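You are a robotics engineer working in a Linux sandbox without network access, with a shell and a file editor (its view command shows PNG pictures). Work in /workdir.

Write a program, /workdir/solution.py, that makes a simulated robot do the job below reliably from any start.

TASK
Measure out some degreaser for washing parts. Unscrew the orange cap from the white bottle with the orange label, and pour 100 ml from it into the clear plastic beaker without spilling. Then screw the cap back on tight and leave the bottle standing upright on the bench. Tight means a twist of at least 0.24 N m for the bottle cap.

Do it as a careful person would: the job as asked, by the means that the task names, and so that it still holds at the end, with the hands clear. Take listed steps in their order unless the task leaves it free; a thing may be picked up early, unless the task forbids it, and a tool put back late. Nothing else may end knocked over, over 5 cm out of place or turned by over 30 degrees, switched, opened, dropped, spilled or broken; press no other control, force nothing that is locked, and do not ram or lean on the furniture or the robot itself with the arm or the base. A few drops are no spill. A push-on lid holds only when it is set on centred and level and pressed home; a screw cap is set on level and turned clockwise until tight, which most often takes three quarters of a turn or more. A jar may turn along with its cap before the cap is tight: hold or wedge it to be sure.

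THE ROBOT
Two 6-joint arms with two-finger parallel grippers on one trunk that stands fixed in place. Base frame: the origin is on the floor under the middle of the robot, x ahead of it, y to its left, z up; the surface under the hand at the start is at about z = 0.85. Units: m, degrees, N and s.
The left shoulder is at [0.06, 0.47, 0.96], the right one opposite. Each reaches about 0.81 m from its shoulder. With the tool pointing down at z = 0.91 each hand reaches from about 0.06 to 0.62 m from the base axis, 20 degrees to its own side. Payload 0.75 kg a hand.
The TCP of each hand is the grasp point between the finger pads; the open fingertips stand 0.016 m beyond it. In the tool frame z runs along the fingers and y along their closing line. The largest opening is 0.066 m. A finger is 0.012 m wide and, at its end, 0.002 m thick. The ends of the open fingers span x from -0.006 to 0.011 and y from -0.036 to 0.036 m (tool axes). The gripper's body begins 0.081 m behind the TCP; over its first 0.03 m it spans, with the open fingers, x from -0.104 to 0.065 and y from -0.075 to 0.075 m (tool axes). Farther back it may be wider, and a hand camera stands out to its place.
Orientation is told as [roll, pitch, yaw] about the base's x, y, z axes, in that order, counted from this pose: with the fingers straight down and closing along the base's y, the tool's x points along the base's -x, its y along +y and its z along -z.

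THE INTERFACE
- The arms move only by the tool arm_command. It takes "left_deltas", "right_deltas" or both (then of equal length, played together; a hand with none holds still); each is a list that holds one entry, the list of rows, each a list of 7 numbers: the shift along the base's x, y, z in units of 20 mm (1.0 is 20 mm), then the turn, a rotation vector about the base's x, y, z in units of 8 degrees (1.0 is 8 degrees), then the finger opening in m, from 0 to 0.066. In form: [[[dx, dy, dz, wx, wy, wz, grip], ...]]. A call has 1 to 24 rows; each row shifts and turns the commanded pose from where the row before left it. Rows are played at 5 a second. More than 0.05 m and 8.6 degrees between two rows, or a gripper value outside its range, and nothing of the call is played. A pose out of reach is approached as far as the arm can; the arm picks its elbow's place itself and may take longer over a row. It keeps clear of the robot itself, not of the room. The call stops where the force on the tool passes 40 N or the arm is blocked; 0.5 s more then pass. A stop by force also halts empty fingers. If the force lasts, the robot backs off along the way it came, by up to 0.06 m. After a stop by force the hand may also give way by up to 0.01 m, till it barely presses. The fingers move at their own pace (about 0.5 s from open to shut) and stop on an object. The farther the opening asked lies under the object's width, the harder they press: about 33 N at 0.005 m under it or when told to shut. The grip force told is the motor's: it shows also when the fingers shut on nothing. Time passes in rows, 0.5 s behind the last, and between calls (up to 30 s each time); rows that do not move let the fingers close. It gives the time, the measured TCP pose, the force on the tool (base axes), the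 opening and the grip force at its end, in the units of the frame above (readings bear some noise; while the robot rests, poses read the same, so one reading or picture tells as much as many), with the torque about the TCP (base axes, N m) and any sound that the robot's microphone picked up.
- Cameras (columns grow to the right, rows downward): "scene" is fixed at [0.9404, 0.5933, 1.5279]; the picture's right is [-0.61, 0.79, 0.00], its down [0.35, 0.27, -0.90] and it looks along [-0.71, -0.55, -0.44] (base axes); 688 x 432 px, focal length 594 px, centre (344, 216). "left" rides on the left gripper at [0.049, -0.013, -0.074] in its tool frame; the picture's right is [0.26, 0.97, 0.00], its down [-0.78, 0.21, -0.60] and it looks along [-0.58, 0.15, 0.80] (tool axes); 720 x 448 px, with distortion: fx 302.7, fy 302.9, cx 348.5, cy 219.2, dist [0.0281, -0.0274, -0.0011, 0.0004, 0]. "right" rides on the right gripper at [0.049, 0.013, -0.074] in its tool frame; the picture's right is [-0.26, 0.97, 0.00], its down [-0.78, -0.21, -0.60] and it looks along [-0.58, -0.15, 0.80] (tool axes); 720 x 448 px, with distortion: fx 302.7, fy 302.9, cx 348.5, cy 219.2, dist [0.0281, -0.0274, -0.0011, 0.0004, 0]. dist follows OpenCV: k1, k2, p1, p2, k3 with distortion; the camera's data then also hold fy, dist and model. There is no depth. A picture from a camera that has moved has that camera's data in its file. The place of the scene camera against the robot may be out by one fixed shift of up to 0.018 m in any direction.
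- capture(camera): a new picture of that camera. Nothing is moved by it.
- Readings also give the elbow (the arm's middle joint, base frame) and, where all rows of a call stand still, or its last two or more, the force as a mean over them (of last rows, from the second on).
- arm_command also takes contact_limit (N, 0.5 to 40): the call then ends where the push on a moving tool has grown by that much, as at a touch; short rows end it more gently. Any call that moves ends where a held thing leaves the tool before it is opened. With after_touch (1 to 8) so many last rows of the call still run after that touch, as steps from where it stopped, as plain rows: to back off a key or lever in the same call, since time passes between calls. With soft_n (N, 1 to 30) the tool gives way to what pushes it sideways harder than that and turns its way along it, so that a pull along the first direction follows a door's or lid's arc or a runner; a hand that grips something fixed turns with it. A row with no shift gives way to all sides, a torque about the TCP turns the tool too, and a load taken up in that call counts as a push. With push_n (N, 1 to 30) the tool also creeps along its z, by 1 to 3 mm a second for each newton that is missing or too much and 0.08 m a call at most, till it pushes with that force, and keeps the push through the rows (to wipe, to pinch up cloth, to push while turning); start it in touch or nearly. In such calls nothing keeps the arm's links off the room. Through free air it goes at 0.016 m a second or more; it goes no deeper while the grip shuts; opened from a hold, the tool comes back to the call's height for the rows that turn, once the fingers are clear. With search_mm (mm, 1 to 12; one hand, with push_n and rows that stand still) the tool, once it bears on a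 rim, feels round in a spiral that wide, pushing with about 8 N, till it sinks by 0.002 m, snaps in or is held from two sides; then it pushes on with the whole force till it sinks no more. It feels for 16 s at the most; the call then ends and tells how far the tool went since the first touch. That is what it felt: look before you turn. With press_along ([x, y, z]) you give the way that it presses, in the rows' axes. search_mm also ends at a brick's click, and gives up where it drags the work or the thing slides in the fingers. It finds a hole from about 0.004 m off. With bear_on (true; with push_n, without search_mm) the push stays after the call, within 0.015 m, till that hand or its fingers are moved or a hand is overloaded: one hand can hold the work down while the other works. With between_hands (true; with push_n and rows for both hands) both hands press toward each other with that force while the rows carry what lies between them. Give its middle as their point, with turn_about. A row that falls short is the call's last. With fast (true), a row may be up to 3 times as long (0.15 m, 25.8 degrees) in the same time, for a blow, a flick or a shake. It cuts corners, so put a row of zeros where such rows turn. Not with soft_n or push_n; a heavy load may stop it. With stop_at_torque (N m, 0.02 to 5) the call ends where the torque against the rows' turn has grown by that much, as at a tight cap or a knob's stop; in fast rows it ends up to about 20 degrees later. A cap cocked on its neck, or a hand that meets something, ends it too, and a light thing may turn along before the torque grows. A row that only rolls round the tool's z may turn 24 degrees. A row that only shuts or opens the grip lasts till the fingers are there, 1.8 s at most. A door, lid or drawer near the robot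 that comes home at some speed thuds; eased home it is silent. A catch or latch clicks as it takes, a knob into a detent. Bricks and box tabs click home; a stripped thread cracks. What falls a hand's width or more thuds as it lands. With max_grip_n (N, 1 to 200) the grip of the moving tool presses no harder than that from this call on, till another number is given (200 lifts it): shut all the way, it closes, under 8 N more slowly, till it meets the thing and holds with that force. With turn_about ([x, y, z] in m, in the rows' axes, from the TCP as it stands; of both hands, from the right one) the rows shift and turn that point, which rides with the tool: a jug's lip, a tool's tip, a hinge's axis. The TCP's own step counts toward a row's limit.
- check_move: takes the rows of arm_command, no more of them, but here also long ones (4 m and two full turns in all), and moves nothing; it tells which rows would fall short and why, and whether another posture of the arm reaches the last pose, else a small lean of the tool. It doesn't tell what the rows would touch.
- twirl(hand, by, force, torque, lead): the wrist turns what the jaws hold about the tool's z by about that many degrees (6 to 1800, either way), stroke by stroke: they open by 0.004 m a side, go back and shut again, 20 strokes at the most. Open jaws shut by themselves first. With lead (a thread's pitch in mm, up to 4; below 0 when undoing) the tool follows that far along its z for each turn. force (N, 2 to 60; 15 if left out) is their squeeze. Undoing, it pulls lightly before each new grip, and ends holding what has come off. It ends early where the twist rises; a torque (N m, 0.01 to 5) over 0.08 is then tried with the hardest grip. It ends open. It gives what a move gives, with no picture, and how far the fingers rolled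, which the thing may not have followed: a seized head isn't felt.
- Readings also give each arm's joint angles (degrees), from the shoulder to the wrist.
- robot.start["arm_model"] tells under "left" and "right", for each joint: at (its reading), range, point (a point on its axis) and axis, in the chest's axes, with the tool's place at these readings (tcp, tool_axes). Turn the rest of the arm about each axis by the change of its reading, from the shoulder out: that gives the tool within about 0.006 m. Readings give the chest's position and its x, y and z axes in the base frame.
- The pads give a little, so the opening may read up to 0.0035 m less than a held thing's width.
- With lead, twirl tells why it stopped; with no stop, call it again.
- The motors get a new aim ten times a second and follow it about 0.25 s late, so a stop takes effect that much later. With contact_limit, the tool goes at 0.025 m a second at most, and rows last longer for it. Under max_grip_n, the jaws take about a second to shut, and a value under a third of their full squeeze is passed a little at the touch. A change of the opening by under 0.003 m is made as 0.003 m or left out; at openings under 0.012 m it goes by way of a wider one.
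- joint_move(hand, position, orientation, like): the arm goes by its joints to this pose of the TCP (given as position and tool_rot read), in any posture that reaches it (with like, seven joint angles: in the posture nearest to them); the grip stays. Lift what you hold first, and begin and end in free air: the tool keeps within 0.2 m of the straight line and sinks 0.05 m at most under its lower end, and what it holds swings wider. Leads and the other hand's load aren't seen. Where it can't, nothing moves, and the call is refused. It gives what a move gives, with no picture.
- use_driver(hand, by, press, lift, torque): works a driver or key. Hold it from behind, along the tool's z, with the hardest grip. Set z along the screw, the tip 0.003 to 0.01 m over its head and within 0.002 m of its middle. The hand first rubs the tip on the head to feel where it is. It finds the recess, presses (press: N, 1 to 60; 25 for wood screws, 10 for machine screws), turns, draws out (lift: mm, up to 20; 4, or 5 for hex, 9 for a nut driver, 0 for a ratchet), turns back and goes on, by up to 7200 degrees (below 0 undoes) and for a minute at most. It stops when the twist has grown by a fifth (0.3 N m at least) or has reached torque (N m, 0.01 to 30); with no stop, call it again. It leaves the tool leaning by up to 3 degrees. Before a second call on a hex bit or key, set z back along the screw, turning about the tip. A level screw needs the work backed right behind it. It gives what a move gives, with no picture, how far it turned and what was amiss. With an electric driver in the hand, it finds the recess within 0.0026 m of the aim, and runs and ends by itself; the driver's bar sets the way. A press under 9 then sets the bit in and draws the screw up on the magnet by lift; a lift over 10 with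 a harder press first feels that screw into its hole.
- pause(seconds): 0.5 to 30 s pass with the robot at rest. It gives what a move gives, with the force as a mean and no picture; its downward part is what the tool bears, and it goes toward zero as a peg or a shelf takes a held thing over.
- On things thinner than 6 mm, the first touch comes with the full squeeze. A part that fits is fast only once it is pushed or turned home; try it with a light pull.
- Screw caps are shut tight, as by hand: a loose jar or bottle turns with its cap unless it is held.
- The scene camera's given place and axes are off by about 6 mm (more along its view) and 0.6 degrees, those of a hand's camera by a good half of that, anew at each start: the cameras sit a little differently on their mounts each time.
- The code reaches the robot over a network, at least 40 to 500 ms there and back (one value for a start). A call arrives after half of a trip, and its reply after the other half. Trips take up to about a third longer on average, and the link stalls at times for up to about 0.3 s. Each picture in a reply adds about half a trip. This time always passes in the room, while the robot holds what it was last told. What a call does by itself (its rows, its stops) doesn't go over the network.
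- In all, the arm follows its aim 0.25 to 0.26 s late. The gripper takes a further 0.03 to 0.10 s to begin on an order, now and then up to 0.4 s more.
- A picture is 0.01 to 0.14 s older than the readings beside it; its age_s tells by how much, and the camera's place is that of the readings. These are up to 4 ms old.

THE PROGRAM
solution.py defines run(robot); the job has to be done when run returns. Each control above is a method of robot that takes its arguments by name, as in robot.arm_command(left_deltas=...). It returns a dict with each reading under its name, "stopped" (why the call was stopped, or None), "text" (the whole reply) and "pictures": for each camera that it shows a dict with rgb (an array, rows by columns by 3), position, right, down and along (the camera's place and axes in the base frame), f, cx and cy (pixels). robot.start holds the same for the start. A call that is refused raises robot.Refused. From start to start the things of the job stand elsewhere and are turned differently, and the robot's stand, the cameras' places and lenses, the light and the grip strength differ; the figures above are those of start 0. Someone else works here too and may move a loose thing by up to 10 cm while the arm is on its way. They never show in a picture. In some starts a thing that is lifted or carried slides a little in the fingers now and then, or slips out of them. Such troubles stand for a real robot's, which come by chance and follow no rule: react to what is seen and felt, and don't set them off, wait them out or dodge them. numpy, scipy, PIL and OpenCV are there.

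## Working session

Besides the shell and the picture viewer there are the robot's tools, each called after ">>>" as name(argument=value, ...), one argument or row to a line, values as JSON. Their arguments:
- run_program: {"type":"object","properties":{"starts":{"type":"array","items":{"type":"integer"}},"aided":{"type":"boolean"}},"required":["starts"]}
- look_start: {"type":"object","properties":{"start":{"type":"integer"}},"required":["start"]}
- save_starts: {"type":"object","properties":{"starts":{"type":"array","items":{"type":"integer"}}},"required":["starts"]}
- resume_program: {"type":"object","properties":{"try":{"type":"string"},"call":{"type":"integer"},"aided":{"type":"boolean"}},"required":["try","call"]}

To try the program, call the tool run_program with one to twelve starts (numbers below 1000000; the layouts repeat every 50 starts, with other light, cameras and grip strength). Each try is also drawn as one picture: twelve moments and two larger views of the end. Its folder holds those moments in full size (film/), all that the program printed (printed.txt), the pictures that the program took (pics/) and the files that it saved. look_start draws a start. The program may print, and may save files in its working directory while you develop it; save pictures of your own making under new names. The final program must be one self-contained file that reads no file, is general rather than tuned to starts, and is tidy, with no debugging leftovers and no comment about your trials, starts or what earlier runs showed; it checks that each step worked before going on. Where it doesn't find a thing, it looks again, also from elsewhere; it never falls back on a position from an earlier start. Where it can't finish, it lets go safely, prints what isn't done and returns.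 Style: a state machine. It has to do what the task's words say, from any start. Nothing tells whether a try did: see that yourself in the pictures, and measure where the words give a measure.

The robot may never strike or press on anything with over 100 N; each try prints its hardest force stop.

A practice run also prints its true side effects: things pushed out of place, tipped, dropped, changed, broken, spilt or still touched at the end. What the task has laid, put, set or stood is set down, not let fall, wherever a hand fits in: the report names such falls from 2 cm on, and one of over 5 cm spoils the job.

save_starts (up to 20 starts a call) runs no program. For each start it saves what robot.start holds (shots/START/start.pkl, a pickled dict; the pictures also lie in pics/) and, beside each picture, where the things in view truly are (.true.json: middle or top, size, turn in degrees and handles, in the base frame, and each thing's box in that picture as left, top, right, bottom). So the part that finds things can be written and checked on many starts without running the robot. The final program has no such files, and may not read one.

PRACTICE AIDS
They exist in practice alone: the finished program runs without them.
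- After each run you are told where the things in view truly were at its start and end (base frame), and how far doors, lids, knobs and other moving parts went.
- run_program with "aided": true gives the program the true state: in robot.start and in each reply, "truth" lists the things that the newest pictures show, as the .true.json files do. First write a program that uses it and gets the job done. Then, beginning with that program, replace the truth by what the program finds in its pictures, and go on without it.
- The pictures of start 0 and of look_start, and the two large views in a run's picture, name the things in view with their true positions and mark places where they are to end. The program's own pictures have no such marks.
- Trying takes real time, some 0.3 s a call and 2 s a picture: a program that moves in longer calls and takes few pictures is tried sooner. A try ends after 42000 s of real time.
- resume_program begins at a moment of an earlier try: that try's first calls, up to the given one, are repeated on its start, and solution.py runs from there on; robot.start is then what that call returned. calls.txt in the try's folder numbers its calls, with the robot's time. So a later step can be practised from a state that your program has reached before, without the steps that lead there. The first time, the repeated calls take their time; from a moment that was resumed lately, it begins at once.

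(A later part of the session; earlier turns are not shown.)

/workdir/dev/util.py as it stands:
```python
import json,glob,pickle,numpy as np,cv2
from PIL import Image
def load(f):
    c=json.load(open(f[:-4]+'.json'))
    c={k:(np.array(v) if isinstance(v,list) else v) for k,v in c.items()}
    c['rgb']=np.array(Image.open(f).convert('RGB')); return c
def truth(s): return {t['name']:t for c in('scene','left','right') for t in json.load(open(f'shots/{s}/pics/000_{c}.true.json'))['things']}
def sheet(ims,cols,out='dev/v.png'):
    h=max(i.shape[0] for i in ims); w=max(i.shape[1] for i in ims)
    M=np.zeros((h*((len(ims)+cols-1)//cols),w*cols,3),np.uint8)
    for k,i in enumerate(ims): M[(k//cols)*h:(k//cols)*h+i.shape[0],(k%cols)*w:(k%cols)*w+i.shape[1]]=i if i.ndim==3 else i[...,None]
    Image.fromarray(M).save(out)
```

View /workdir/dev/v.png

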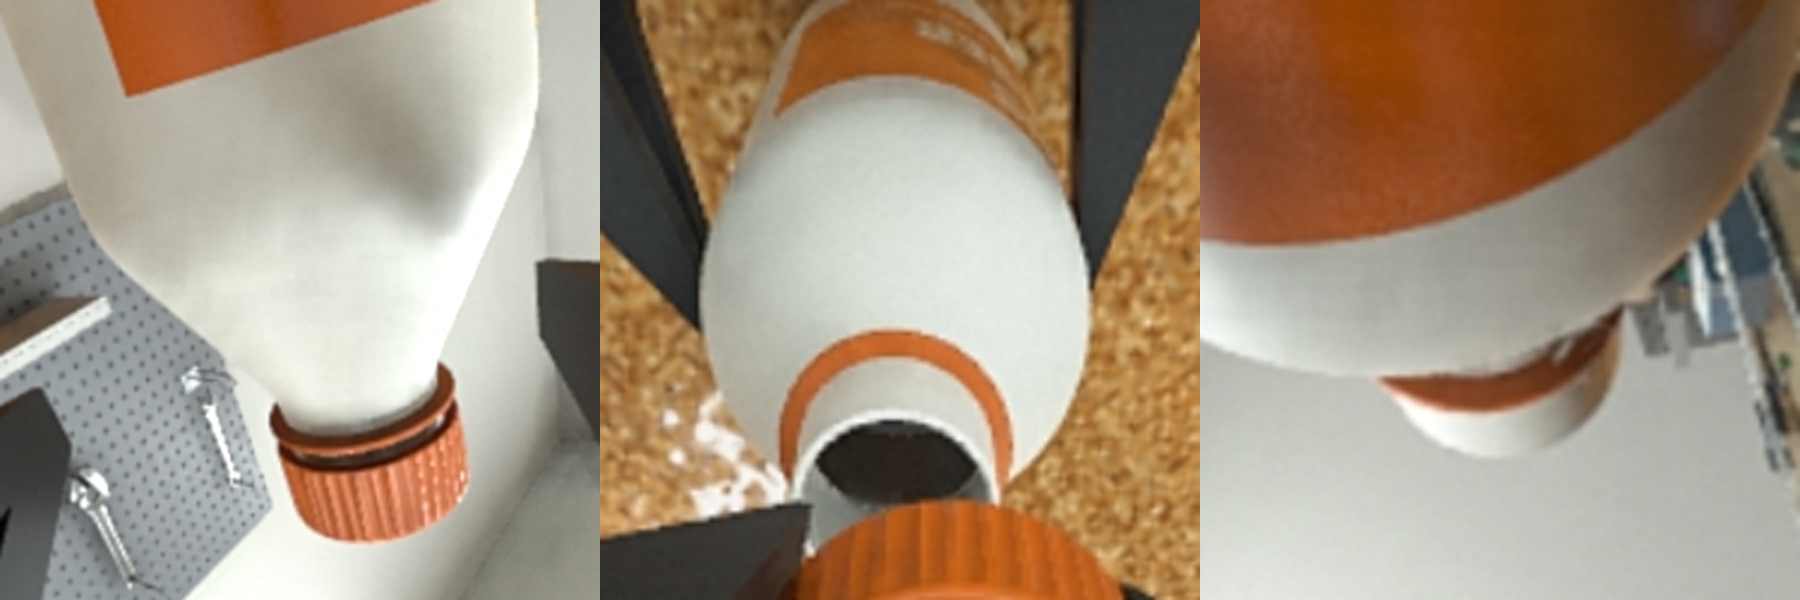

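```bash
cd /workdir && mkdir -p src && cat > src/a_head.py <<'E'
"""Pour 100 ml of degreaser from the capped bottle into the beaker, then close the bottle.

The right hand holds and tips the bottle. The left hand works the cap, and its camera
watches the level. The arms' readings are some degrees off, so every fine move is made
from what the camera of a hand sees. Lengths are in m, angles in degrees, volumes in ml.
"""
import math
from functools import cached_property

import cv2
import numpy as np
from scipy.optimize import least_squares
from scipy.spatial.transform import Rotation

UP = np.array([0.0, 0.0, 1.0])
BENCH = 0.85

# The things are solids of revolution: (height over the foot, radius).
BODY = ((0.0, 0.031), (0.004, 0.034), (0.128, 0.034), (0.135, 0.0330), (0.142, 0.0298), (0.168, 0.0145))
RING = ((0.170, 0.0165), (0.172, 0.0165))
NECK = ((0.172, 0.014), (0.188, 0.014))
CAP = ((0.175, 0.017), (0.190, 0.017), (0.191, 0.016))
BODY_RADIUS, MOUTH, BORE, CAP_TOP = 0.034, 0.188, 0.0128, 0.191
BEAKER = ((0.0, 0.041), (0.090, 0.042))
RIM, RIM_RADIUS = 0.089, 0.0415


# ---------------------------------------------------------------- geometry

def norm(v):
    return float(np.linalg.norm(v))


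def unit(v):
    return np.asarray(v, float) / norm(v)


def turn(vector):
    """Rotation matrix of a rotation vector."""
    return Rotation.from_rotvec(np.asarray(vector, float), degrees=True).as_matrix()


def turn_of(matrix):
    return Rotation.from_matrix(matrix).as_rotvec(degrees=True)


def swing(a, b):
    """The least rotation that takes direction a to direction b."""
    axis = np.cross(a, b)
    return turn(axis / max(norm(axis), 1e-9) * angle(a, b))


def angle(a, b):
    return math.degrees(math.atan2(norm(np.cross(a, b)), float(np.dot(a, b))))


def heading(degrees):
    return np.array([math.cos(math.radians(degrees)), math.sin(math.radians(degrees)), 0.0])


def bearing(v):
    return math.degrees(math.atan2(v[1], v[0]))


def circle(height, radius, count=48):
    a = np.linspace(0, 2 * np.pi, count, endpoint=False)
    return np.c_[radius * np.cos(a), radius * np.sin(a), np.full(count, height)]


class Pose:
    """A place p and axes R. For a thing, p is the middle of its foot and z its axis."""

    def __init__(self, p, R=None):
        self.p = np.array(p, float)
        self.R = np.eye(3) if R is None else np.array(R, float)

    def __matmul__(self, other):
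        return Pose(self.place(other.p), self.R @ other.R)

    @property
    def axis(self):
        return self.R[:, 2]

    @property
    def inverse(self):
        return Pose(-self.R.T @ self.p, self.R.T)

    def place(self, local):
        return np.asarray(local, float) @ self.R.T + self.p

    def at(self, height):
        return self.p + height * self.axis

    def shifted(self, by):
        return Pose(self.p + by, self.R)

    def turned(self, rotation, about=None):
        about = self.p if about is None else about
        return Pose(about + rotation @ (self.p - about), rotation @ self.R)
E
cat > src/b_view.py <<'E'


# ---------------------------------------------------------------- pictures

def blur(image, sigma):
    return cv2.GaussianBlur(image, (0, 0), sigma)


def sample(image, uv):
    """Values of an image at pixel places of any shape; places outside take the edge's."""
    flat = np.nan_to_num(uv.reshape(-1, 2)).astype(np.float32)
    rows = -(-len(flat) // 1024)
    grid = np.resize(flat, (rows, 1024, 2))
    values = cv2.remap(image, grid, None, cv2.INTER_LINEAR, borderMode=cv2.BORDER_REPLICATE)
    return values.reshape(-1, *image.shape[2:])[:len(flat)].reshape(*uv.shape[:-1], *image.shape[2:])


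class View:
    """A picture with its camera. Pixels where 'hidden' is set tell nothing."""

    def __init__(self, picture):
        self.rgb = picture["rgb"][..., :3].astype(np.float32)
        self.eye = np.array(picture["position"], float)
        self.axes = np.array([picture[k] for k in ("right", "down", "along")], float)
        self.focal = np.array([picture["f"], picture.get("fy", picture["f"])], float)
        self.centre = np.array([picture["cx"], picture["cy"]], float) - 0.5
        self.dist = np.array(picture.get("dist", np.zeros(5)), float)
        self.hidden = np.zeros(self.rgb.shape[:2], np.float32)

    def project(self, points):
        c = (np.asarray(points) - self.eye) @ self.axes.T
        depth = np.maximum(c[..., 2], 1e-4)
        x, y = np.clip(c[..., 0] / depth, -1.6, 1.6), np.clip(c[..., 1] / depth, -1.6, 1.6)
        k1, k2, p1, p2, k3 = self.dist
        r = np.minimum(x * x + y * y, 2.2)
        gain = 1 + r * (k1 + r * (k2 + r * k3))
        bent = np.stack([x * gain + 2 * p1 * x * y + p2 * (r + 2 * x * x),
                         y * gain + p1 * (r + 2 * y * y) + 2 * p2 * x * y], -1)
        return bent * self.focal + self.centre

    def rays(self, uv):
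        flat = (np.reshape(uv, (-1, 1, 2)) - self.centre) / self.focal
        xy = cv2.undistortPoints(flat, np.eye(3), self.dist)[:, 0]
        rays = np.c_[xy, np.ones(len(xy))] @ self.axes
        return rays / np.linalg.norm(rays, axis=1, keepdims=True)

    def shows(self, uv, margin=2):
        rows, columns = self.hidden.shape
        inside = ((uv >= margin) & (uv <= np.array([columns, rows]) - 1 - margin)).all(-1)
        return inside & (sample(self.hidden, uv) < 0.5)

    def hide(self, points, margin=3):
        """Marks the convex outline of these points as hidden."""
        hull = cv2.convexHull(np.round(self.project(points)).astype(np.int32))
        cv2.fillConvexPoly(self.hidden, hull, 1.0)
        cv2.polylines(self.hidden, [hull], True, 1.0, 2 * margin)

    @cached_property
    def smooth(self):
        return blur(self.rgb, 0.7)

    @cached_property
    def orange(self):
        """About 0.2 on the cap, ring and label; 0 or less on the bench, on white and on black."""
        red, green, blue = np.moveaxis(self.smooth, 2, 0)
        return (red - green - 0.9 * np.maximum(green - blue, 0)) / (red + 50)

    @cached_property
    def pale(self):
        """The log of the weakest colour: high on white things, low on the bench."""
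        return np.log(self.smooth.min(2) + 20)

    @cached_property
    def tones(self):
        return np.dstack([np.log(self.smooth + 30), 2.5 * self.orange])


# ---------------------------------------------------------------- fitting outlines
# A contour is (points in the thing's frame, their outward normals in the picture, cue).
# A cue tells how much the picture looks like that contour along the normals.

def across(image, uv, normal, steps, width=1):
    tangent = normal[:, ::-1] * [1, -1]
    line = uv[:, None] + steps[None, :, None] * normal[:, None]
    return np.mean([sample(image, line + k * tangent[:, None]) for k in range(-width, width + 1)], 0)


def orange_edge(view, uv, normal, steps):
    return (across(view.orange, uv, normal, steps - 1.2) - across(view.orange, uv, normal, steps + 1.2)) / 0.10


def any_edge(view, uv, normal, steps):
    step = across(view.tones, uv, normal, steps - 1.2, 3) - across(view.tones, uv, normal, steps + 1.2, 3)
    return np.linalg.norm(step, axis=-1) / 0.25


def dark_inside(view, uv, normal, steps):
    return (across(view.pale, uv, normal, steps + 1) - across(view.pale, uv, normal, steps - 1)) / 0.4


def white_line(view, uv, normal, steps):
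    sides = np.maximum(across(view.pale, uv, normal, steps - 3, 2), across(view.pale, uv, normal, steps + 3, 2))
    return (across(view.pale, uv, normal, steps, 2) - sides) / 0.3


def surface(profile):
    return np.vstack([circle(height, radius, 72) for height, radius in profile])


def outline(view, pose, profile, cue, count=64, behind=()):
    """The silhouette of a convex part, less what falls within the parts 'behind' lists."""
    local = surface(profile)
    uv = view.project(pose.place(local))
    order = cv2.convexHull(uv.astype(np.float32), returnPoints=False)[:, 0]
    order = np.r_[order, order[0]]
    run = np.r_[0, np.cumsum(np.linalg.norm(np.diff(uv[order], axis=0), axis=1))]
    places = np.linspace(0, run[-1], count, endpoint=False)

    def along(where):
        return np.column_stack([np.interp(where % run[-1], run, local[order, k]) for k in range(3)])

    points = along(places)
    tangent = view.project(pose.place(along(places + 1.5))) - view.project(pose.place(along(places - 1.5)))
    return trimmed(view, pose, (points, normals(view.project(pose.place(points)), tangent), cue), behind)


def hoop(view, pose, height, radius, cue, count=64, behind=()):
    """A circle round the thing's axis."""
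    points = circle(height, radius, count)
    uv = view.project(pose.place(points))
    return trimmed(view, pose, (points, normals(uv, np.roll(uv, 1, 0) - np.roll(uv, -1, 0)), cue), behind)


def normals(uv, tangent):
    normal = tangent[:, ::-1] * [1, -1] / np.maximum(np.linalg.norm(tangent, axis=1, keepdims=True), 1e-9)
    return normal * np.sign(((uv - uv.mean(0)) * normal).sum())


def trimmed(view, pose, contour, profiles):
    points, normal, cue = contour
    uv = view.project(pose.place(points))
    keep = view.shows(uv)
    for profile in profiles:
        hull = cv2.convexHull(view.project(pose.place(surface(profile))).astype(np.float32))
        keep &= np.array([cv2.pointPolygonTest(hull, (float(u), float(v)), True) < -1.5 for u, v in uv])
    return points[keep], normal[keep], cue


def trace(view, pose, contours, reach):
    """For each contour point: where its cue peaks within reach pixels, and how surely."""
    steps = np.arange(-reach, reach + 0.01, 0.5)
    rows = []
    for points, normal, cue in contours:
        if len(points):
            uv = view.project(pose.place(points))
            response = cue(view, uv, normal, steps)
            best = np.clip((response * (1 - 0.3 * (steps / reach) ** 2)).argmax(1), 1, len(steps) - 2)
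            before, peak, after = (response[np.arange(len(uv)), best + k] for k in (-1, 0, 1))
            offset = steps[best] + 0.5 * np.clip((after - before) / np.maximum(4 * peak - 2 * before - 2 * after, 1e-6), -1, 1)
            rows.append(np.c_[points, normal, uv + offset[:, None] * normal, offset, np.clip(peak, 0, 1)])
    rows = np.vstack(rows) if rows else np.zeros((0, 9))
    return rows[:, :3], rows[:, 3:5], rows[:, 5:7], rows[:, 7], rows[:, 8]


def support(view, pose, contours):
    """The share of the contours that the picture bears out."""
    *_, offset, sure = trace(view, pose, contours, 3)
    return float(np.mean((abs(offset) < 1.5) * sure)) if len(sure) >= 12 else 0.0


def fit(view, pose, contours_of, pivot, reaches, slack=0.05, rise=0.05, lean=0.0, prior=None):
    """Moves a thing's pose till its contours lie on the picture's.

    slack, rise and lean tell how far the point at height 'pivot' may be off the prior's
    sideways and upward, and its axis off the prior's direction.
    """
    prior = pose if prior is None else prior
    for reach in reaches:
        points, normal, target, _, sure = trace(view, pose, contours_of(pose), reach)
        if len(points) < 8:
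            break
        scale = max(0.6, reach / 4)

        def moved(x, start=pose):
            tilt = start.R @ [x[3], x[4], 0] if lean else np.zeros(3)
            return start.turned(turn(tilt), start.at(pivot)).shifted(x[:3] / 1000)

        def misfit(x):
            trial = moved(x)
            miss = ((view.project(trial.place(points)) - target) * normal).sum(1) / scale
            drift = (trial.at(pivot) - prior.at(pivot)) / [slack, slack, rise]
            tilt = np.degrees(trial.axis - prior.axis) / lean if lean else x[3:]
            return np.r_[0.6 * sure * np.sign(miss) * np.sqrt(np.log1p(miss ** 2)), drift, tilt]

        pose = moved(least_squares(misfit, np.zeros(5), diff_step=None, max_nfev=12).x)
    return pose
E
cat > dev/vis.py <<'E'
for _f in sorted(__import__('glob').glob('/workdir/src/[a-d]_*.py')): exec(open(_f).read())
exec(open('/workdir/dev/util.py').read())
np.set_printoptions(precision=4, suppress=True, linewidth=200)
def draw(view,pose,contours,box=None,size=500,pad=12):
    uv=np.vstack([view.project(pose.place(c[0])) for c in contours if len(c[0])])
    if box is None:
        lo,hi=uv.min(0)-pad,uv.max(0)+pad; c=(lo+hi)/2; r=(hi-lo).max()/2
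    else: c,r=np.array(box[:2]),box[2]
    k=size/(2*r); A=np.array([[k,0,-k*(c[0]-r)],[0,k,-k*(c[1]-r)]])
    im=cv2.warpAffine(view.rgb.astype(np.uint8),A,(size,size),flags=cv2.INTER_CUBIC)
    for p in uv: cv2.circle(im,tuple(int(round(x*16)) for x in A@[*p,1]),20,(0,255,0),-1,cv2.LINE_AA,4)
    return im
E
cat > dev/t.py <<'E'
exec(open('dev/vis.py').read())
ims=[]
def capped(v,p): return [outline(v,p,RING[:1]+CAP,orange_edge,48,behind=[BODY] if (v.eye-p.at(.15))@p.axis<0 else []),outline(v,p,BODY,any_edge,120,behind=[RING[:1]+CAP])]
for f,uv,w,B in (('runs/005_start14/pics/004_right.png',(377,148),58,0),('runs/005_start14/pics/006_right.png',(385,208),78,0),('runs/007_start14/pics/050_left.png',(355,119),66,0)):
    v=View(load(f)); r=v.rays(np.array(uv,float))[0]; P=v.eye+r/(r@v.axes[2])*0.034*303/w
    p=Pose(P-[0,0,.183])
    p=fit(v,p,lambda p:capped(v,p)[:1],.183,(8,4,2))
    p=fit(v,p,lambda p:capped(v,p),.183,(12,8,6,4,2,2),lean=6)
    print(p.at(.183),p.axis,[support(v,p,[c]) for c in capped(v,p)])
    ims.append(draw(v,p,capped(v,p),size=600))
sheet(ims,3)
E
time python3 dev/t.py
```

```text
[0.4542 0.1326 1.0288] [-0.0417 -0.0138  0.999 ] [1.0, 0.5]
[0.4543 0.1312 1.0282] [-0.0203 -0.0481  0.9986] [1.0, 0.184365630021383]
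[0.3905 0.1318 1.0306] [-0.1009 -0.0934  0.9905] [0.8150725774466991, 0.5300007468842446]
real	0m1.185s
user	0m1.228s
sys	0m0.083s
```

View /workdir/dev/v.png

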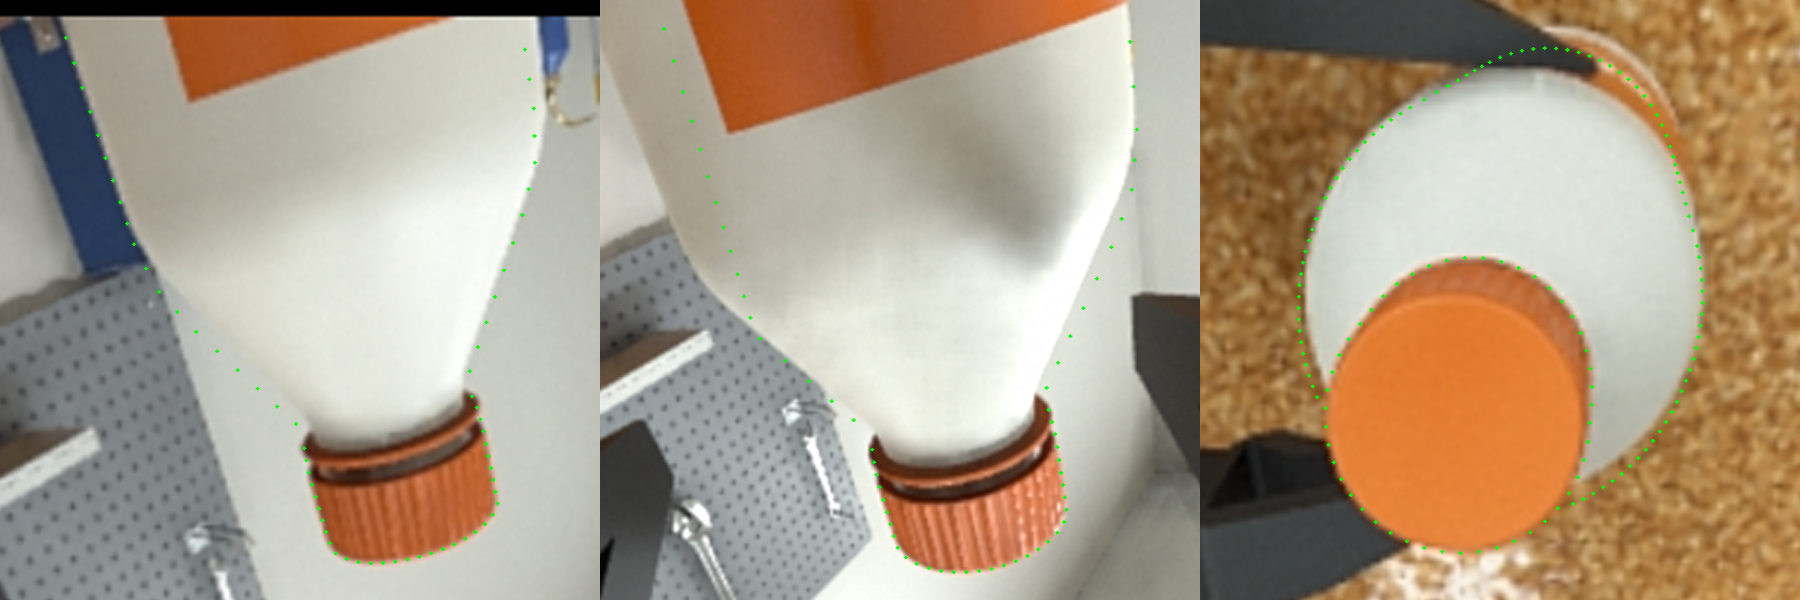

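```bash
cd /workdir && ls && ls src dev runs shots | head -100
```

```text
dev
pics
runs
shots
solution.py
src
start0
dev:
camerr.py
e1.py
lib0.py
list.py
m_left0.png
m_left1.png
m_left2.png
m_right0.png
m_right1.png
m_right2.png
m_scene0.png
m_scene1.png
m_scene2.png
mk.sh
mont.py
t.py
util.py
v.png
vis.py
vol.py
z.png
z.py

runs:
003_start3
004_start3
005_start14
006_start14
007_start14
008_start14
009_start14
010_start14
011_start14
012_start14
013_start14

shots:
0
1
10
11
12
13
14
15
16
17
18
19
2
20
21
22
23
24
25
26
27
28
29
3
4
5
6
7
8
9

src:
a_head.py
b_view.py
```

```bash
cd /workdir && cat src/a_head.py src/b_view.py
```

```text
"""Pour 100 ml of degreaser from the capped bottle into the beaker, then close the bottle.

The right hand holds and tips the bottle. The left hand works the cap, and its camera
watches the level. The arms' readings are some degrees off, so every fine move is made
from what the camera of a hand sees. Lengths are in m, angles in degrees, volumes in ml.
"""
import math
from functools import cached_property

import cv2
import numpy as np
from scipy.optimize import least_squares
from scipy.spatial.transform import Rotation

UP = np.array([0.0, 0.0, 1.0])
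BENCH = 0.85

# The things are solids of revolution: (height over the foot, radius).
BODY = ((0.0, 0.031), (0.004, 0.034), (0.128, 0.034), (0.135, 0.0330), (0.142, 0.0298), (0.168, 0.0145))
RING = ((0.170, 0.0165), (0.172, 0.0165))
NECK = ((0.172, 0.014), (0.188, 0.014))
CAP = ((0.175, 0.017), (0.190, 0.017), (0.191, 0.016))
BODY_RADIUS, MOUTH, BORE, CAP_TOP = 0.034, 0.188, 0.0128, 0.191
BEAKER = ((0.0, 0.041), (0.090, 0.042))
RIM, RIM_RADIUS = 0.089, 0.0415


# ---------------------------------------------------------------- geometry

def norm(v):
    return float(np.linalg.norm(v))


def unit(v):
    return np.asarray(v, float) / norm(v)


def turn(vector):
    """Rotation matrix of a rotation vector."""
    return Rotation.from_rotvec(np.asarray(vector, float), degrees=True).as_matrix()


def turn_of(matrix):
    return Rotation.from_matrix(matrix).as_rotvec(degrees=True)


def swing(a, b):
    """The least rotation that takes direction a to direction b."""
    axis = np.cross(a, b)
    return turn(axis / max(norm(axis), 1e-9) * angle(a, b))


def angle(a, b):
    return math.degrees(math.atan2(norm(np.cross(a, b)), float(np.dot(a, b))))


def heading(degrees):
    return np.array([math.cos(math.radians(degrees)), math.sin(math.radians(degrees)), 0.0])


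def bearing(v):
    return math.degrees(math.atan2(v[1], v[0]))


def circle(height, radius, count=48):
    a = np.linspace(0, 2 * np.pi, count, endpoint=False)
    return np.c_[radius * np.cos(a), radius * np.sin(a), np.full(count, height)]


class Pose:
    """A place p and axes R. For a thing, p is the middle of its foot and z its axis."""

    def __init__(self, p, R=None):
        self.p = np.array(p, float)
        self.R = np.eye(3) if R is None else np.array(R, float)

    def __matmul__(self, other):
        return Pose(self.place(other.p), self.R @ other.R)

    @property
    def axis(self):
        return self.R[:, 2]

    @property
    def inverse(self):
        return Pose(-self.R.T @ self.p, self.R.T)

    def place(self, local):
        return np.asarray(local, float) @ self.R.T + self.p

    def at(self, height):
        return self.p + height * self.axis

    def shifted(self, by):
        return Pose(self.p + by, self.R)

    def turned(self, rotation, about=None):
        about = self.p if about is None else about
        return Pose(about + rotation @ (self.p - about), rotation @ self.R)


# ---------------------------------------------------------------- pictures

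def blur(image, sigma):
    return cv2.GaussianBlur(image, (0, 0), sigma)


def sample(image, uv):
    """Values of an image at pixel places of any shape; places outside take the edge's."""
    flat = np.nan_to_num(uv.reshape(-1, 2)).astype(np.float32)
    rows = -(-len(flat) // 1024)
    grid = np.resize(flat, (rows, 1024, 2))
    values = cv2.remap(image, grid, None, cv2.INTER_LINEAR, borderMode=cv2.BORDER_REPLICATE)
    return values.reshape(-1, *image.shape[2:])[:len(flat)].reshape(*uv.shape[:-1], *image.shape[2:])


class View:
    """A picture with its camera. Pixels where 'hidden' is set tell nothing."""

    def __init__(self, picture):
        self.rgb = picture["rgb"][..., :3].astype(np.float32)
        self.eye = np.array(picture["position"], float)
        self.axes = np.array([picture[k] for k in ("right", "down", "along")], float)
        self.focal = np.array([picture["f"], picture.get("fy", picture["f"])], float)
        self.centre = np.array([picture["cx"], picture["cy"]], float) - 0.5
        self.dist = np.array(picture.get("dist", np.zeros(5)), float)
        self.hidden = np.zeros(self.rgb.shape[:2], np.float32)

    def project(self, points):
        c = (np.asarray(points) - self.eye) @ self.axes.T
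        depth = np.maximum(c[..., 2], 1e-4)
        x, y = np.clip(c[..., 0] / depth, -1.6, 1.6), np.clip(c[..., 1] / depth, -1.6, 1.6)
        k1, k2, p1, p2, k3 = self.dist
        r = np.minimum(x * x + y * y, 2.2)
        gain = 1 + r * (k1 + r * (k2 + r * k3))
        bent = np.stack([x * gain + 2 * p1 * x * y + p2 * (r + 2 * x * x),
                         y * gain + p1 * (r + 2 * y * y) + 2 * p2 * x * y], -1)
        return bent * self.focal + self.centre

    def rays(self, uv):
        flat = (np.reshape(uv, (-1, 1, 2)) - self.centre) / self.focal
        xy = cv2.undistortPoints(flat, np.eye(3), self.dist)[:, 0]
        rays = np.c_[xy, np.ones(len(xy))] @ self.axes
        return rays / np.linalg.norm(rays, axis=1, keepdims=True)

    def shows(self, uv, margin=2):
        rows, columns = self.hidden.shape
        inside = ((uv >= margin) & (uv <= np.array([columns, rows]) - 1 - margin)).all(-1)
        return inside & (sample(self.hidden, uv) < 0.5)

    def hide(self, points, margin=3):
        """Marks the convex outline of these points as hidden."""
        hull = cv2.convexHull(np.round(self.project(points)).astype(np.int32))
        cv2.fillConvexPoly(self.hidden, hull, 1.0)
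        cv2.polylines(self.hidden, [hull], True, 1.0, 2 * margin)

    @cached_property
    def smooth(self):
        return blur(self.rgb, 0.7)

    @cached_property
    def orange(self):
        """About 0.2 on the cap, ring and label; 0 or less on the bench, on white and on black."""
        red, green, blue = np.moveaxis(self.smooth, 2, 0)
        return (red - green - 0.9 * np.maximum(green - blue, 0)) / (red + 50)

    @cached_property
    def pale(self):
        """The log of the weakest colour: high on white things, low on the bench."""
        return np.log(self.smooth.min(2) + 20)

    @cached_property
    def tones(self):
        return np.dstack([np.log(self.smooth + 30), 2.5 * self.orange])


# ---------------------------------------------------------------- fitting outlines
# A contour is (points in the thing's frame, their outward normals in the picture, cue).
# A cue tells how much the picture looks like that contour along the normals.

def across(image, uv, normal, steps, width=1):
    tangent = normal[:, ::-1] * [1, -1]
    line = uv[:, None] + steps[None, :, None] * normal[:, None]
    return np.mean([sample(image, line + k * tangent[:, None]) for k in range(-width, width + 1)], 0)


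def orange_edge(view, uv, normal, steps):
    return (across(view.orange, uv, normal, steps - 1.2) - across(view.orange, uv, normal, steps + 1.2)) / 0.10


def any_edge(view, uv, normal, steps):
    step = across(view.tones, uv, normal, steps - 1.2, 3) - across(view.tones, uv, normal, steps + 1.2, 3)
    return np.linalg.norm(step, axis=-1) / 0.25


def dark_inside(view, uv, normal, steps):
    return (across(view.pale, uv, normal, steps + 1) - across(view.pale, uv, normal, steps - 1)) / 0.4


def white_line(view, uv, normal, steps):
    sides = np.maximum(across(view.pale, uv, normal, steps - 3, 2), across(view.pale, uv, normal, steps + 3, 2))
    return (across(view.pale, uv, normal, steps, 2) - sides) / 0.3


def surface(profile):
    return np.vstack([circle(height, radius, 72) for height, radius in profile])


def outline(view, pose, profile, cue, count=64, behind=()):
    """The silhouette of a convex part, less what falls within the parts 'behind' lists."""
    local = surface(profile)
    uv = view.project(pose.place(local))
    order = cv2.convexHull(uv.astype(np.float32), returnPoints=False)[:, 0]
    order = np.r_[order, order[0]]
    run = np.r_[0, np.cumsum(np.linalg.norm(np.diff(uv[order], axis=0), axis=1))]
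    places = np.linspace(0, run[-1], count, endpoint=False)

    def along(where):
        return np.column_stack([np.interp(where % run[-1], run, local[order, k]) for k in range(3)])

    points = along(places)
    tangent = view.project(pose.place(along(places + 1.5))) - view.project(pose.place(along(places - 1.5)))
    return trimmed(view, pose, (points, normals(view.project(pose.place(points)), tangent), cue), behind)


def hoop(view, pose, height, radius, cue, count=64, behind=()):
    """A circle round the thing's axis."""
    points = circle(height, radius, count)
    uv = view.project(pose.place(points))
    return trimmed(view, pose, (points, normals(uv, np.roll(uv, 1, 0) - np.roll(uv, -1, 0)), cue), behind)


def normals(uv, tangent):
    normal = tangent[:, ::-1] * [1, -1] / np.maximum(np.linalg.norm(tangent, axis=1, keepdims=True), 1e-9)
    return normal * np.sign(((uv - uv.mean(0)) * normal).sum())


def trimmed(view, pose, contour, profiles):
    points, normal, cue = contour
    uv = view.project(pose.place(points))
    keep = view.shows(uv)
    for profile in profiles:
        hull = cv2.convexHull(view.project(pose.place(surface(profile))).astype(np.float32))
        keep &= np.array([cv2.pointPolygonTest(hull, (float(u), float(v)), True) < -1.5 for u, v in uv])
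    return points[keep], normal[keep], cue


def trace(view, pose, contours, reach):
    """For each contour point: where its cue peaks within reach pixels, and how surely."""
    steps = np.arange(-reach, reach + 0.01, 0.5)
    rows = []
    for points, normal, cue in contours:
        if len(points):
            uv = view.project(pose.place(points))
            response = cue(view, uv, normal, steps)
            best = np.clip((response * (1 - 0.3 * (steps / reach) ** 2)).argmax(1), 1, len(steps) - 2)
            before, peak, after = (response[np.arange(len(uv)), best + k] for k in (-1, 0, 1))
            offset = steps[best] + 0.5 * np.clip((after - before) / np.maximum(4 * peak - 2 * before - 2 * after, 1e-6), -1, 1)
            rows.append(np.c_[points, normal, uv + offset[:, None] * normal, offset, np.clip(peak, 0, 1)])
    rows = np.vstack(rows) if rows else np.zeros((0, 9))
    return rows[:, :3], rows[:, 3:5], rows[:, 5:7], rows[:, 7], rows[:, 8]


def support(view, pose, contours):
    """The share of the contours that the picture bears out."""
    *_, offset, sure = trace(view, pose, contours, 3)
    return float(np.mean((abs(offset) < 1.5) * sure)) if len(sure) >= 12 else 0.0


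def fit(view, pose, contours_of, pivot, reaches, slack=0.05, rise=0.05, lean=0.0, prior=None):
    """Moves a thing's pose till its contours lie on the picture's.

    slack, rise and lean tell how far the point at height 'pivot' may be off the prior's
    sideways and upward, and its axis off the prior's direction.
    """
    prior = pose if prior is None else prior
    for reach in reaches:
        points, normal, target, _, sure = trace(view, pose, contours_of(pose), reach)
        if len(points) < 8:
            break
        scale = max(0.6, reach / 4)

        def moved(x, start=pose):
            tilt = start.R @ [x[3], x[4], 0] if lean else np.zeros(3)
            return start.turned(turn(tilt), start.at(pivot)).shifted(x[:3] / 1000)

        def misfit(x):
            trial = moved(x)
            miss = ((view.project(trial.place(points)) - target) * normal).sum(1) / scale
            drift = (trial.at(pivot) - prior.at(pivot)) / [slack, slack, rise]
            tilt = np.degrees(trial.axis - prior.axis) / lean if lean else x[3:]
            return np.r_[0.6 * sure * np.sign(miss) * np.sqrt(np.log1p(miss ** 2)), drift, tilt]

        pose = moved(least_squares(misfit, np.zeros(5), diff_step=None, max_nfev=12).x)
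    return pose
```

```bash
cd /workdir && cat dev/lib0.py dev/util.py dev/vis.py dev/mk.sh dev/mont.py dev/t.py
```

```text
import numpy as np, cv2, math, pickle
from scipy.spatial.transform import Rotation as Rot
np.set_printoptions(precision=4, suppress=True, linewidth=200)
R0=np.diag([-1.,1,-1])
def rot_of(rpy): return Rot.from_euler('xyz',rpy,degrees=True).as_matrix()@R0
def rpy_of(R): return Rot.from_matrix(R@R0).as_euler('xyz',degrees=True)
def rv(v): return Rot.from_rotvec(np.asarray(v,float),degrees=True).as_matrix()
def tool(az,pitch,roll=0):
    # az: heading of the fingers, pitch: degrees below level
    return rv([0,0,az])@rv([0,pitch-90,0])@R0@rv([0,0,roll])
class Bot:
    def __init__(s,robot):
        s.r=robot; s.last=robot.start
        s.cmd={h:s.pose(h) for h in('left','right')}
        s.grip={h:0.066 if s.last[h+'_grip_force']<1 else 0.0 for h in('left','right')}
    def pose(s,h): return np.array(s.last[h+'_position']),rot_of(s.last[h+'_tool_rot'])
    def show(s,h,tag=''):
        p,R=s.pose(h); cp,cR=s.cmd[h]; L=s.last
        print(f"{tag} t={L['time_s']} {h} p={p} err_mm={np.round((p-cp)*1000,1)} rerr={np.round(Rot.from_matrix(R@cR.T).as_rotvec(degrees=True),1)} F={L[h+'_ft_force']} T={L[h+'_ft_torque']} w={L[h+'_gripper_width']} gf={L[h+'_grip_force']} q={L[h+'_joint angles']} stop={L['stopped']}")
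    def truth(s):
        for t in s.last.get('truth',[]) if isinstance(s.last.get('truth',[]),list) else s.last['truth']['things']:
            if any(k in t['name'] for k in('bottle','beaker')): print('   truth',{k:v for k,v in t.items() if k not in('box','size')})
    def move(s,h,p=None,R=None,grip=None,step=0.03,turn=7,hold=0,**kw):
        cp,cR=s.cmd[h]
        p=cp if p is None else np.array(p,float); R=cR if R is None else R
        if grip is not None: s.grip[h]=grip
        d=p-cp; w=Rot.from_matrix(R@cR.T).as_rotvec(degrees=True)
        n=max(1,math.ceil(np.linalg.norm(d)/step-1e-6),math.ceil(np.linalg.norm(w)/turn-1e-6))
        rows=[[*map(float,d/n/0.02),*map(float,w/n/8),s.grip[h]]]*n+[[0,0,0,0,0,0,s.grip[h]]]*hold
        while rows:
            s.last=s.r.arm_command(**{h+'_deltas':[rows[:24]]},**kw); rows=rows[24:]
            if s.last['stopped']: break
        s.cmd[h]=(p,R)
        return s.last
    def snap(s,c):
        s.last={**s.last,**s.r.capture(camera=c)}
        return s.last['pictures'][c]
STD=('time_s','left_','right_','chest')
def extra(L): 
    e=[l for l in L['text'].split('\n') if not l.startswith(STD)]
    if e: print('   TEXT:',' | '.join(e))
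L1,L2,L3,OFF=0.3059,0.300,0.200,11.31
def ik(h,p,R,flip=1):
    """joint readings for a pose; flip = sign of the wrist bend"""
    sg=1 if h=='right' else -1
    w=np.array(p)-L3*R[:,2]-[0.06,-0.47*sg,0.96]
    a=math.degrees(math.atan2(w[1],w[0])); r=math.hypot(w[0],w[1]); d=math.hypot(r,w[2])
    if d>L1+L2: return None
    e=math.degrees(math.acos((d*d-L1*L1-L2*L2)/(2*L1*L2)))
    up=math.degrees(math.atan2(r,w[2]))-math.degrees(math.atan2(L2*math.sin(math.radians(e)),L1+L2*math.cos(math.radians(e))))
    F=rv([0,0,a])@rv([0,up+e,0])
    q4,q5,q6=Rot.from_matrix(F.T@R).as_euler('ZYZ',degrees=True)
    if flip<0: q4,q5,q6=q4+180,-q5,q6+180
    wr=lambda x:(x+180)%360-180
    return [sg*a,up-OFF,0,e+OFF,sg*wr(q4),q5,sg*wr(q6)]
def jmove(b,h,p,R,flip=1):
    q=ik(h,p,R,flip)
    b.last=b.r.joint_move(hand=h,position=[float(x) for x in p],orientation=[float(x) for x in rpy_of(R)],like=[float(x) for x in q])
    b.cmd[h]=(np.array(p,float),R); extra(b.last); print('  planned q',np.round(q,1))
def things(L): return {t['name']:t for t in L['truth']}
def goto(b,h,p,R,n=4,tol=0.0015,**kw):
    for i in range(n):
        mp,mR=b.pose(h)
        if np.linalg.norm(mp-p)<tol and np.linalg.norm(Rot.from_matrix(R@mR.T).as_rotvec(degrees=True))<0.5: break
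        b.cmd[h]=(mp,mR); b.move(h,p,R,**kw)
        if b.last['stopped']: break
    b.cmd[h]=(np.array(p,float),R)
def extra(L): 
    e=[l for l in L['text'].split('\n') if not l.startswith(STD) and 'allow a turn' not in l]
    if e: print('   TEXT:',' | '.join(e))
def tb(b):
    T=things(b.last)
    print('   truth',[(n,T[n]['centre'],T[n]['tilt'],T[n]['yaw']) for n in ('degreaser bottle','bottle cap','wash beaker') if n in T]); return T
import json,glob,pickle,numpy as np,cv2
from PIL import Image
def load(f):
    c=json.load(open(f[:-4]+'.json'))
    c={k:(np.array(v) if isinstance(v,list) else v) for k,v in c.items()}
    c['rgb']=np.array(Image.open(f).convert('RGB')); return c
def truth(s): return {t['name']:t for c in('scene','left','right') for t in json.load(open(f'shots/{s}/pics/000_{c}.true.json'))['things']}
def sheet(ims,cols,out='dev/v.png'):
    h=max(i.shape[0] for i in ims); w=max(i.shape[1] for i in ims)
    M=np.zeros((h*((len(ims)+cols-1)//cols),w*cols,3),np.uint8)
    for k,i in enumerate(ims): M[(k//cols)*h:(k//cols)*h+i.shape[0],(k%cols)*w:(k%cols)*w+i.shape[1]]=i if i.ndim==3 else i[...,None]
    Image.fromarray(M).save(out)
for _f in sorted(__import__('glob').glob('/workdir/src/[a-d]_*.py')): exec(open(_f).read())
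exec(open('/workdir/dev/util.py').read())
np.set_printoptions(precision=4, suppress=True, linewidth=200)
def draw(view,pose,contours,box=None,size=500,pad=12):
    uv=np.vstack([view.project(pose.place(c[0])) for c in contours if len(c[0])])
    if box is None:
        lo,hi=uv.min(0)-pad,uv.max(0)+pad; c=(lo+hi)/2; r=(hi-lo).max()/2
    else: c,r=np.array(box[:2]),box[2]
    k=size/(2*r); A=np.array([[k,0,-k*(c[0]-r)],[0,k,-k*(c[1]-r)]])
    im=cv2.warpAffine(view.rgb.astype(np.uint8),A,(size,size),flags=cv2.INTER_CUBIC)
    for p in uv: cv2.circle(im,tuple(int(round(x*16)) for x in A@[*p,1]),20,(0,255,0),-1,cv2.LINE_AA,4)
    return im
#!/bin/bash
cat "$@" > /workdir/solution.py
import sys,glob
from PIL import Image, ImageDraw
# mont.py out cols scale files...
out,cols,sc=sys.argv[1],int(sys.argv[2]),float(sys.argv[3]); fs=sys.argv[4:]
w,h=int(720*sc),int(448*sc)
M=Image.new('RGB',(w*cols,h*((len(fs)+cols-1)//cols)))
for i,f in enumerate(fs):
    im=Image.open(f).convert('RGB'); im=im.resize((int(im.width*sc),int(im.height*sc)),Image.LANCZOS)
    ImageDraw.Draw(im).text((4,4),'/'.join(f.split('/')[-3::2]),fill=(0,255,0))
    M.paste(im,((i%cols)*w,(i//cols)*h))
M.save(out)
exec(open('dev/vis.py').read())
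ims=[]
def capped(v,p): return [outline(v,p,RING[:1]+CAP,orange_edge,48,behind=[BODY] if (v.eye-p.at(.15))@p.axis<0 else []),outline(v,p,BODY,any_edge,120,behind=[RING[:1]+CAP])]
for f,uv,w,B in (('runs/005_start14/pics/004_right.png',(377,148),58,0),('runs/005_start14/pics/006_right.png',(385,208),78,0),('runs/007_start14/pics/050_left.png',(355,119),66,0)):
    v=View(load(f)); r=v.rays(np.array(uv,float))[0]; P=v.eye+r/(r@v.axes[2])*0.034*303/w
    p=Pose(P-[0,0,.183])
    p=fit(v,p,lambda p:capped(v,p)[:1],.183,(8,4,2))
    p=fit(v,p,lambda p:capped(v,p),.183,(12,8,6,4,2,2),lean=6)
    print(p.at(.183),p.axis,[support(v,p,[c]) for c in capped(v,p)])
    ims.append(draw(v,p,capped(v,p),size=600))
sheet(ims,3)
```

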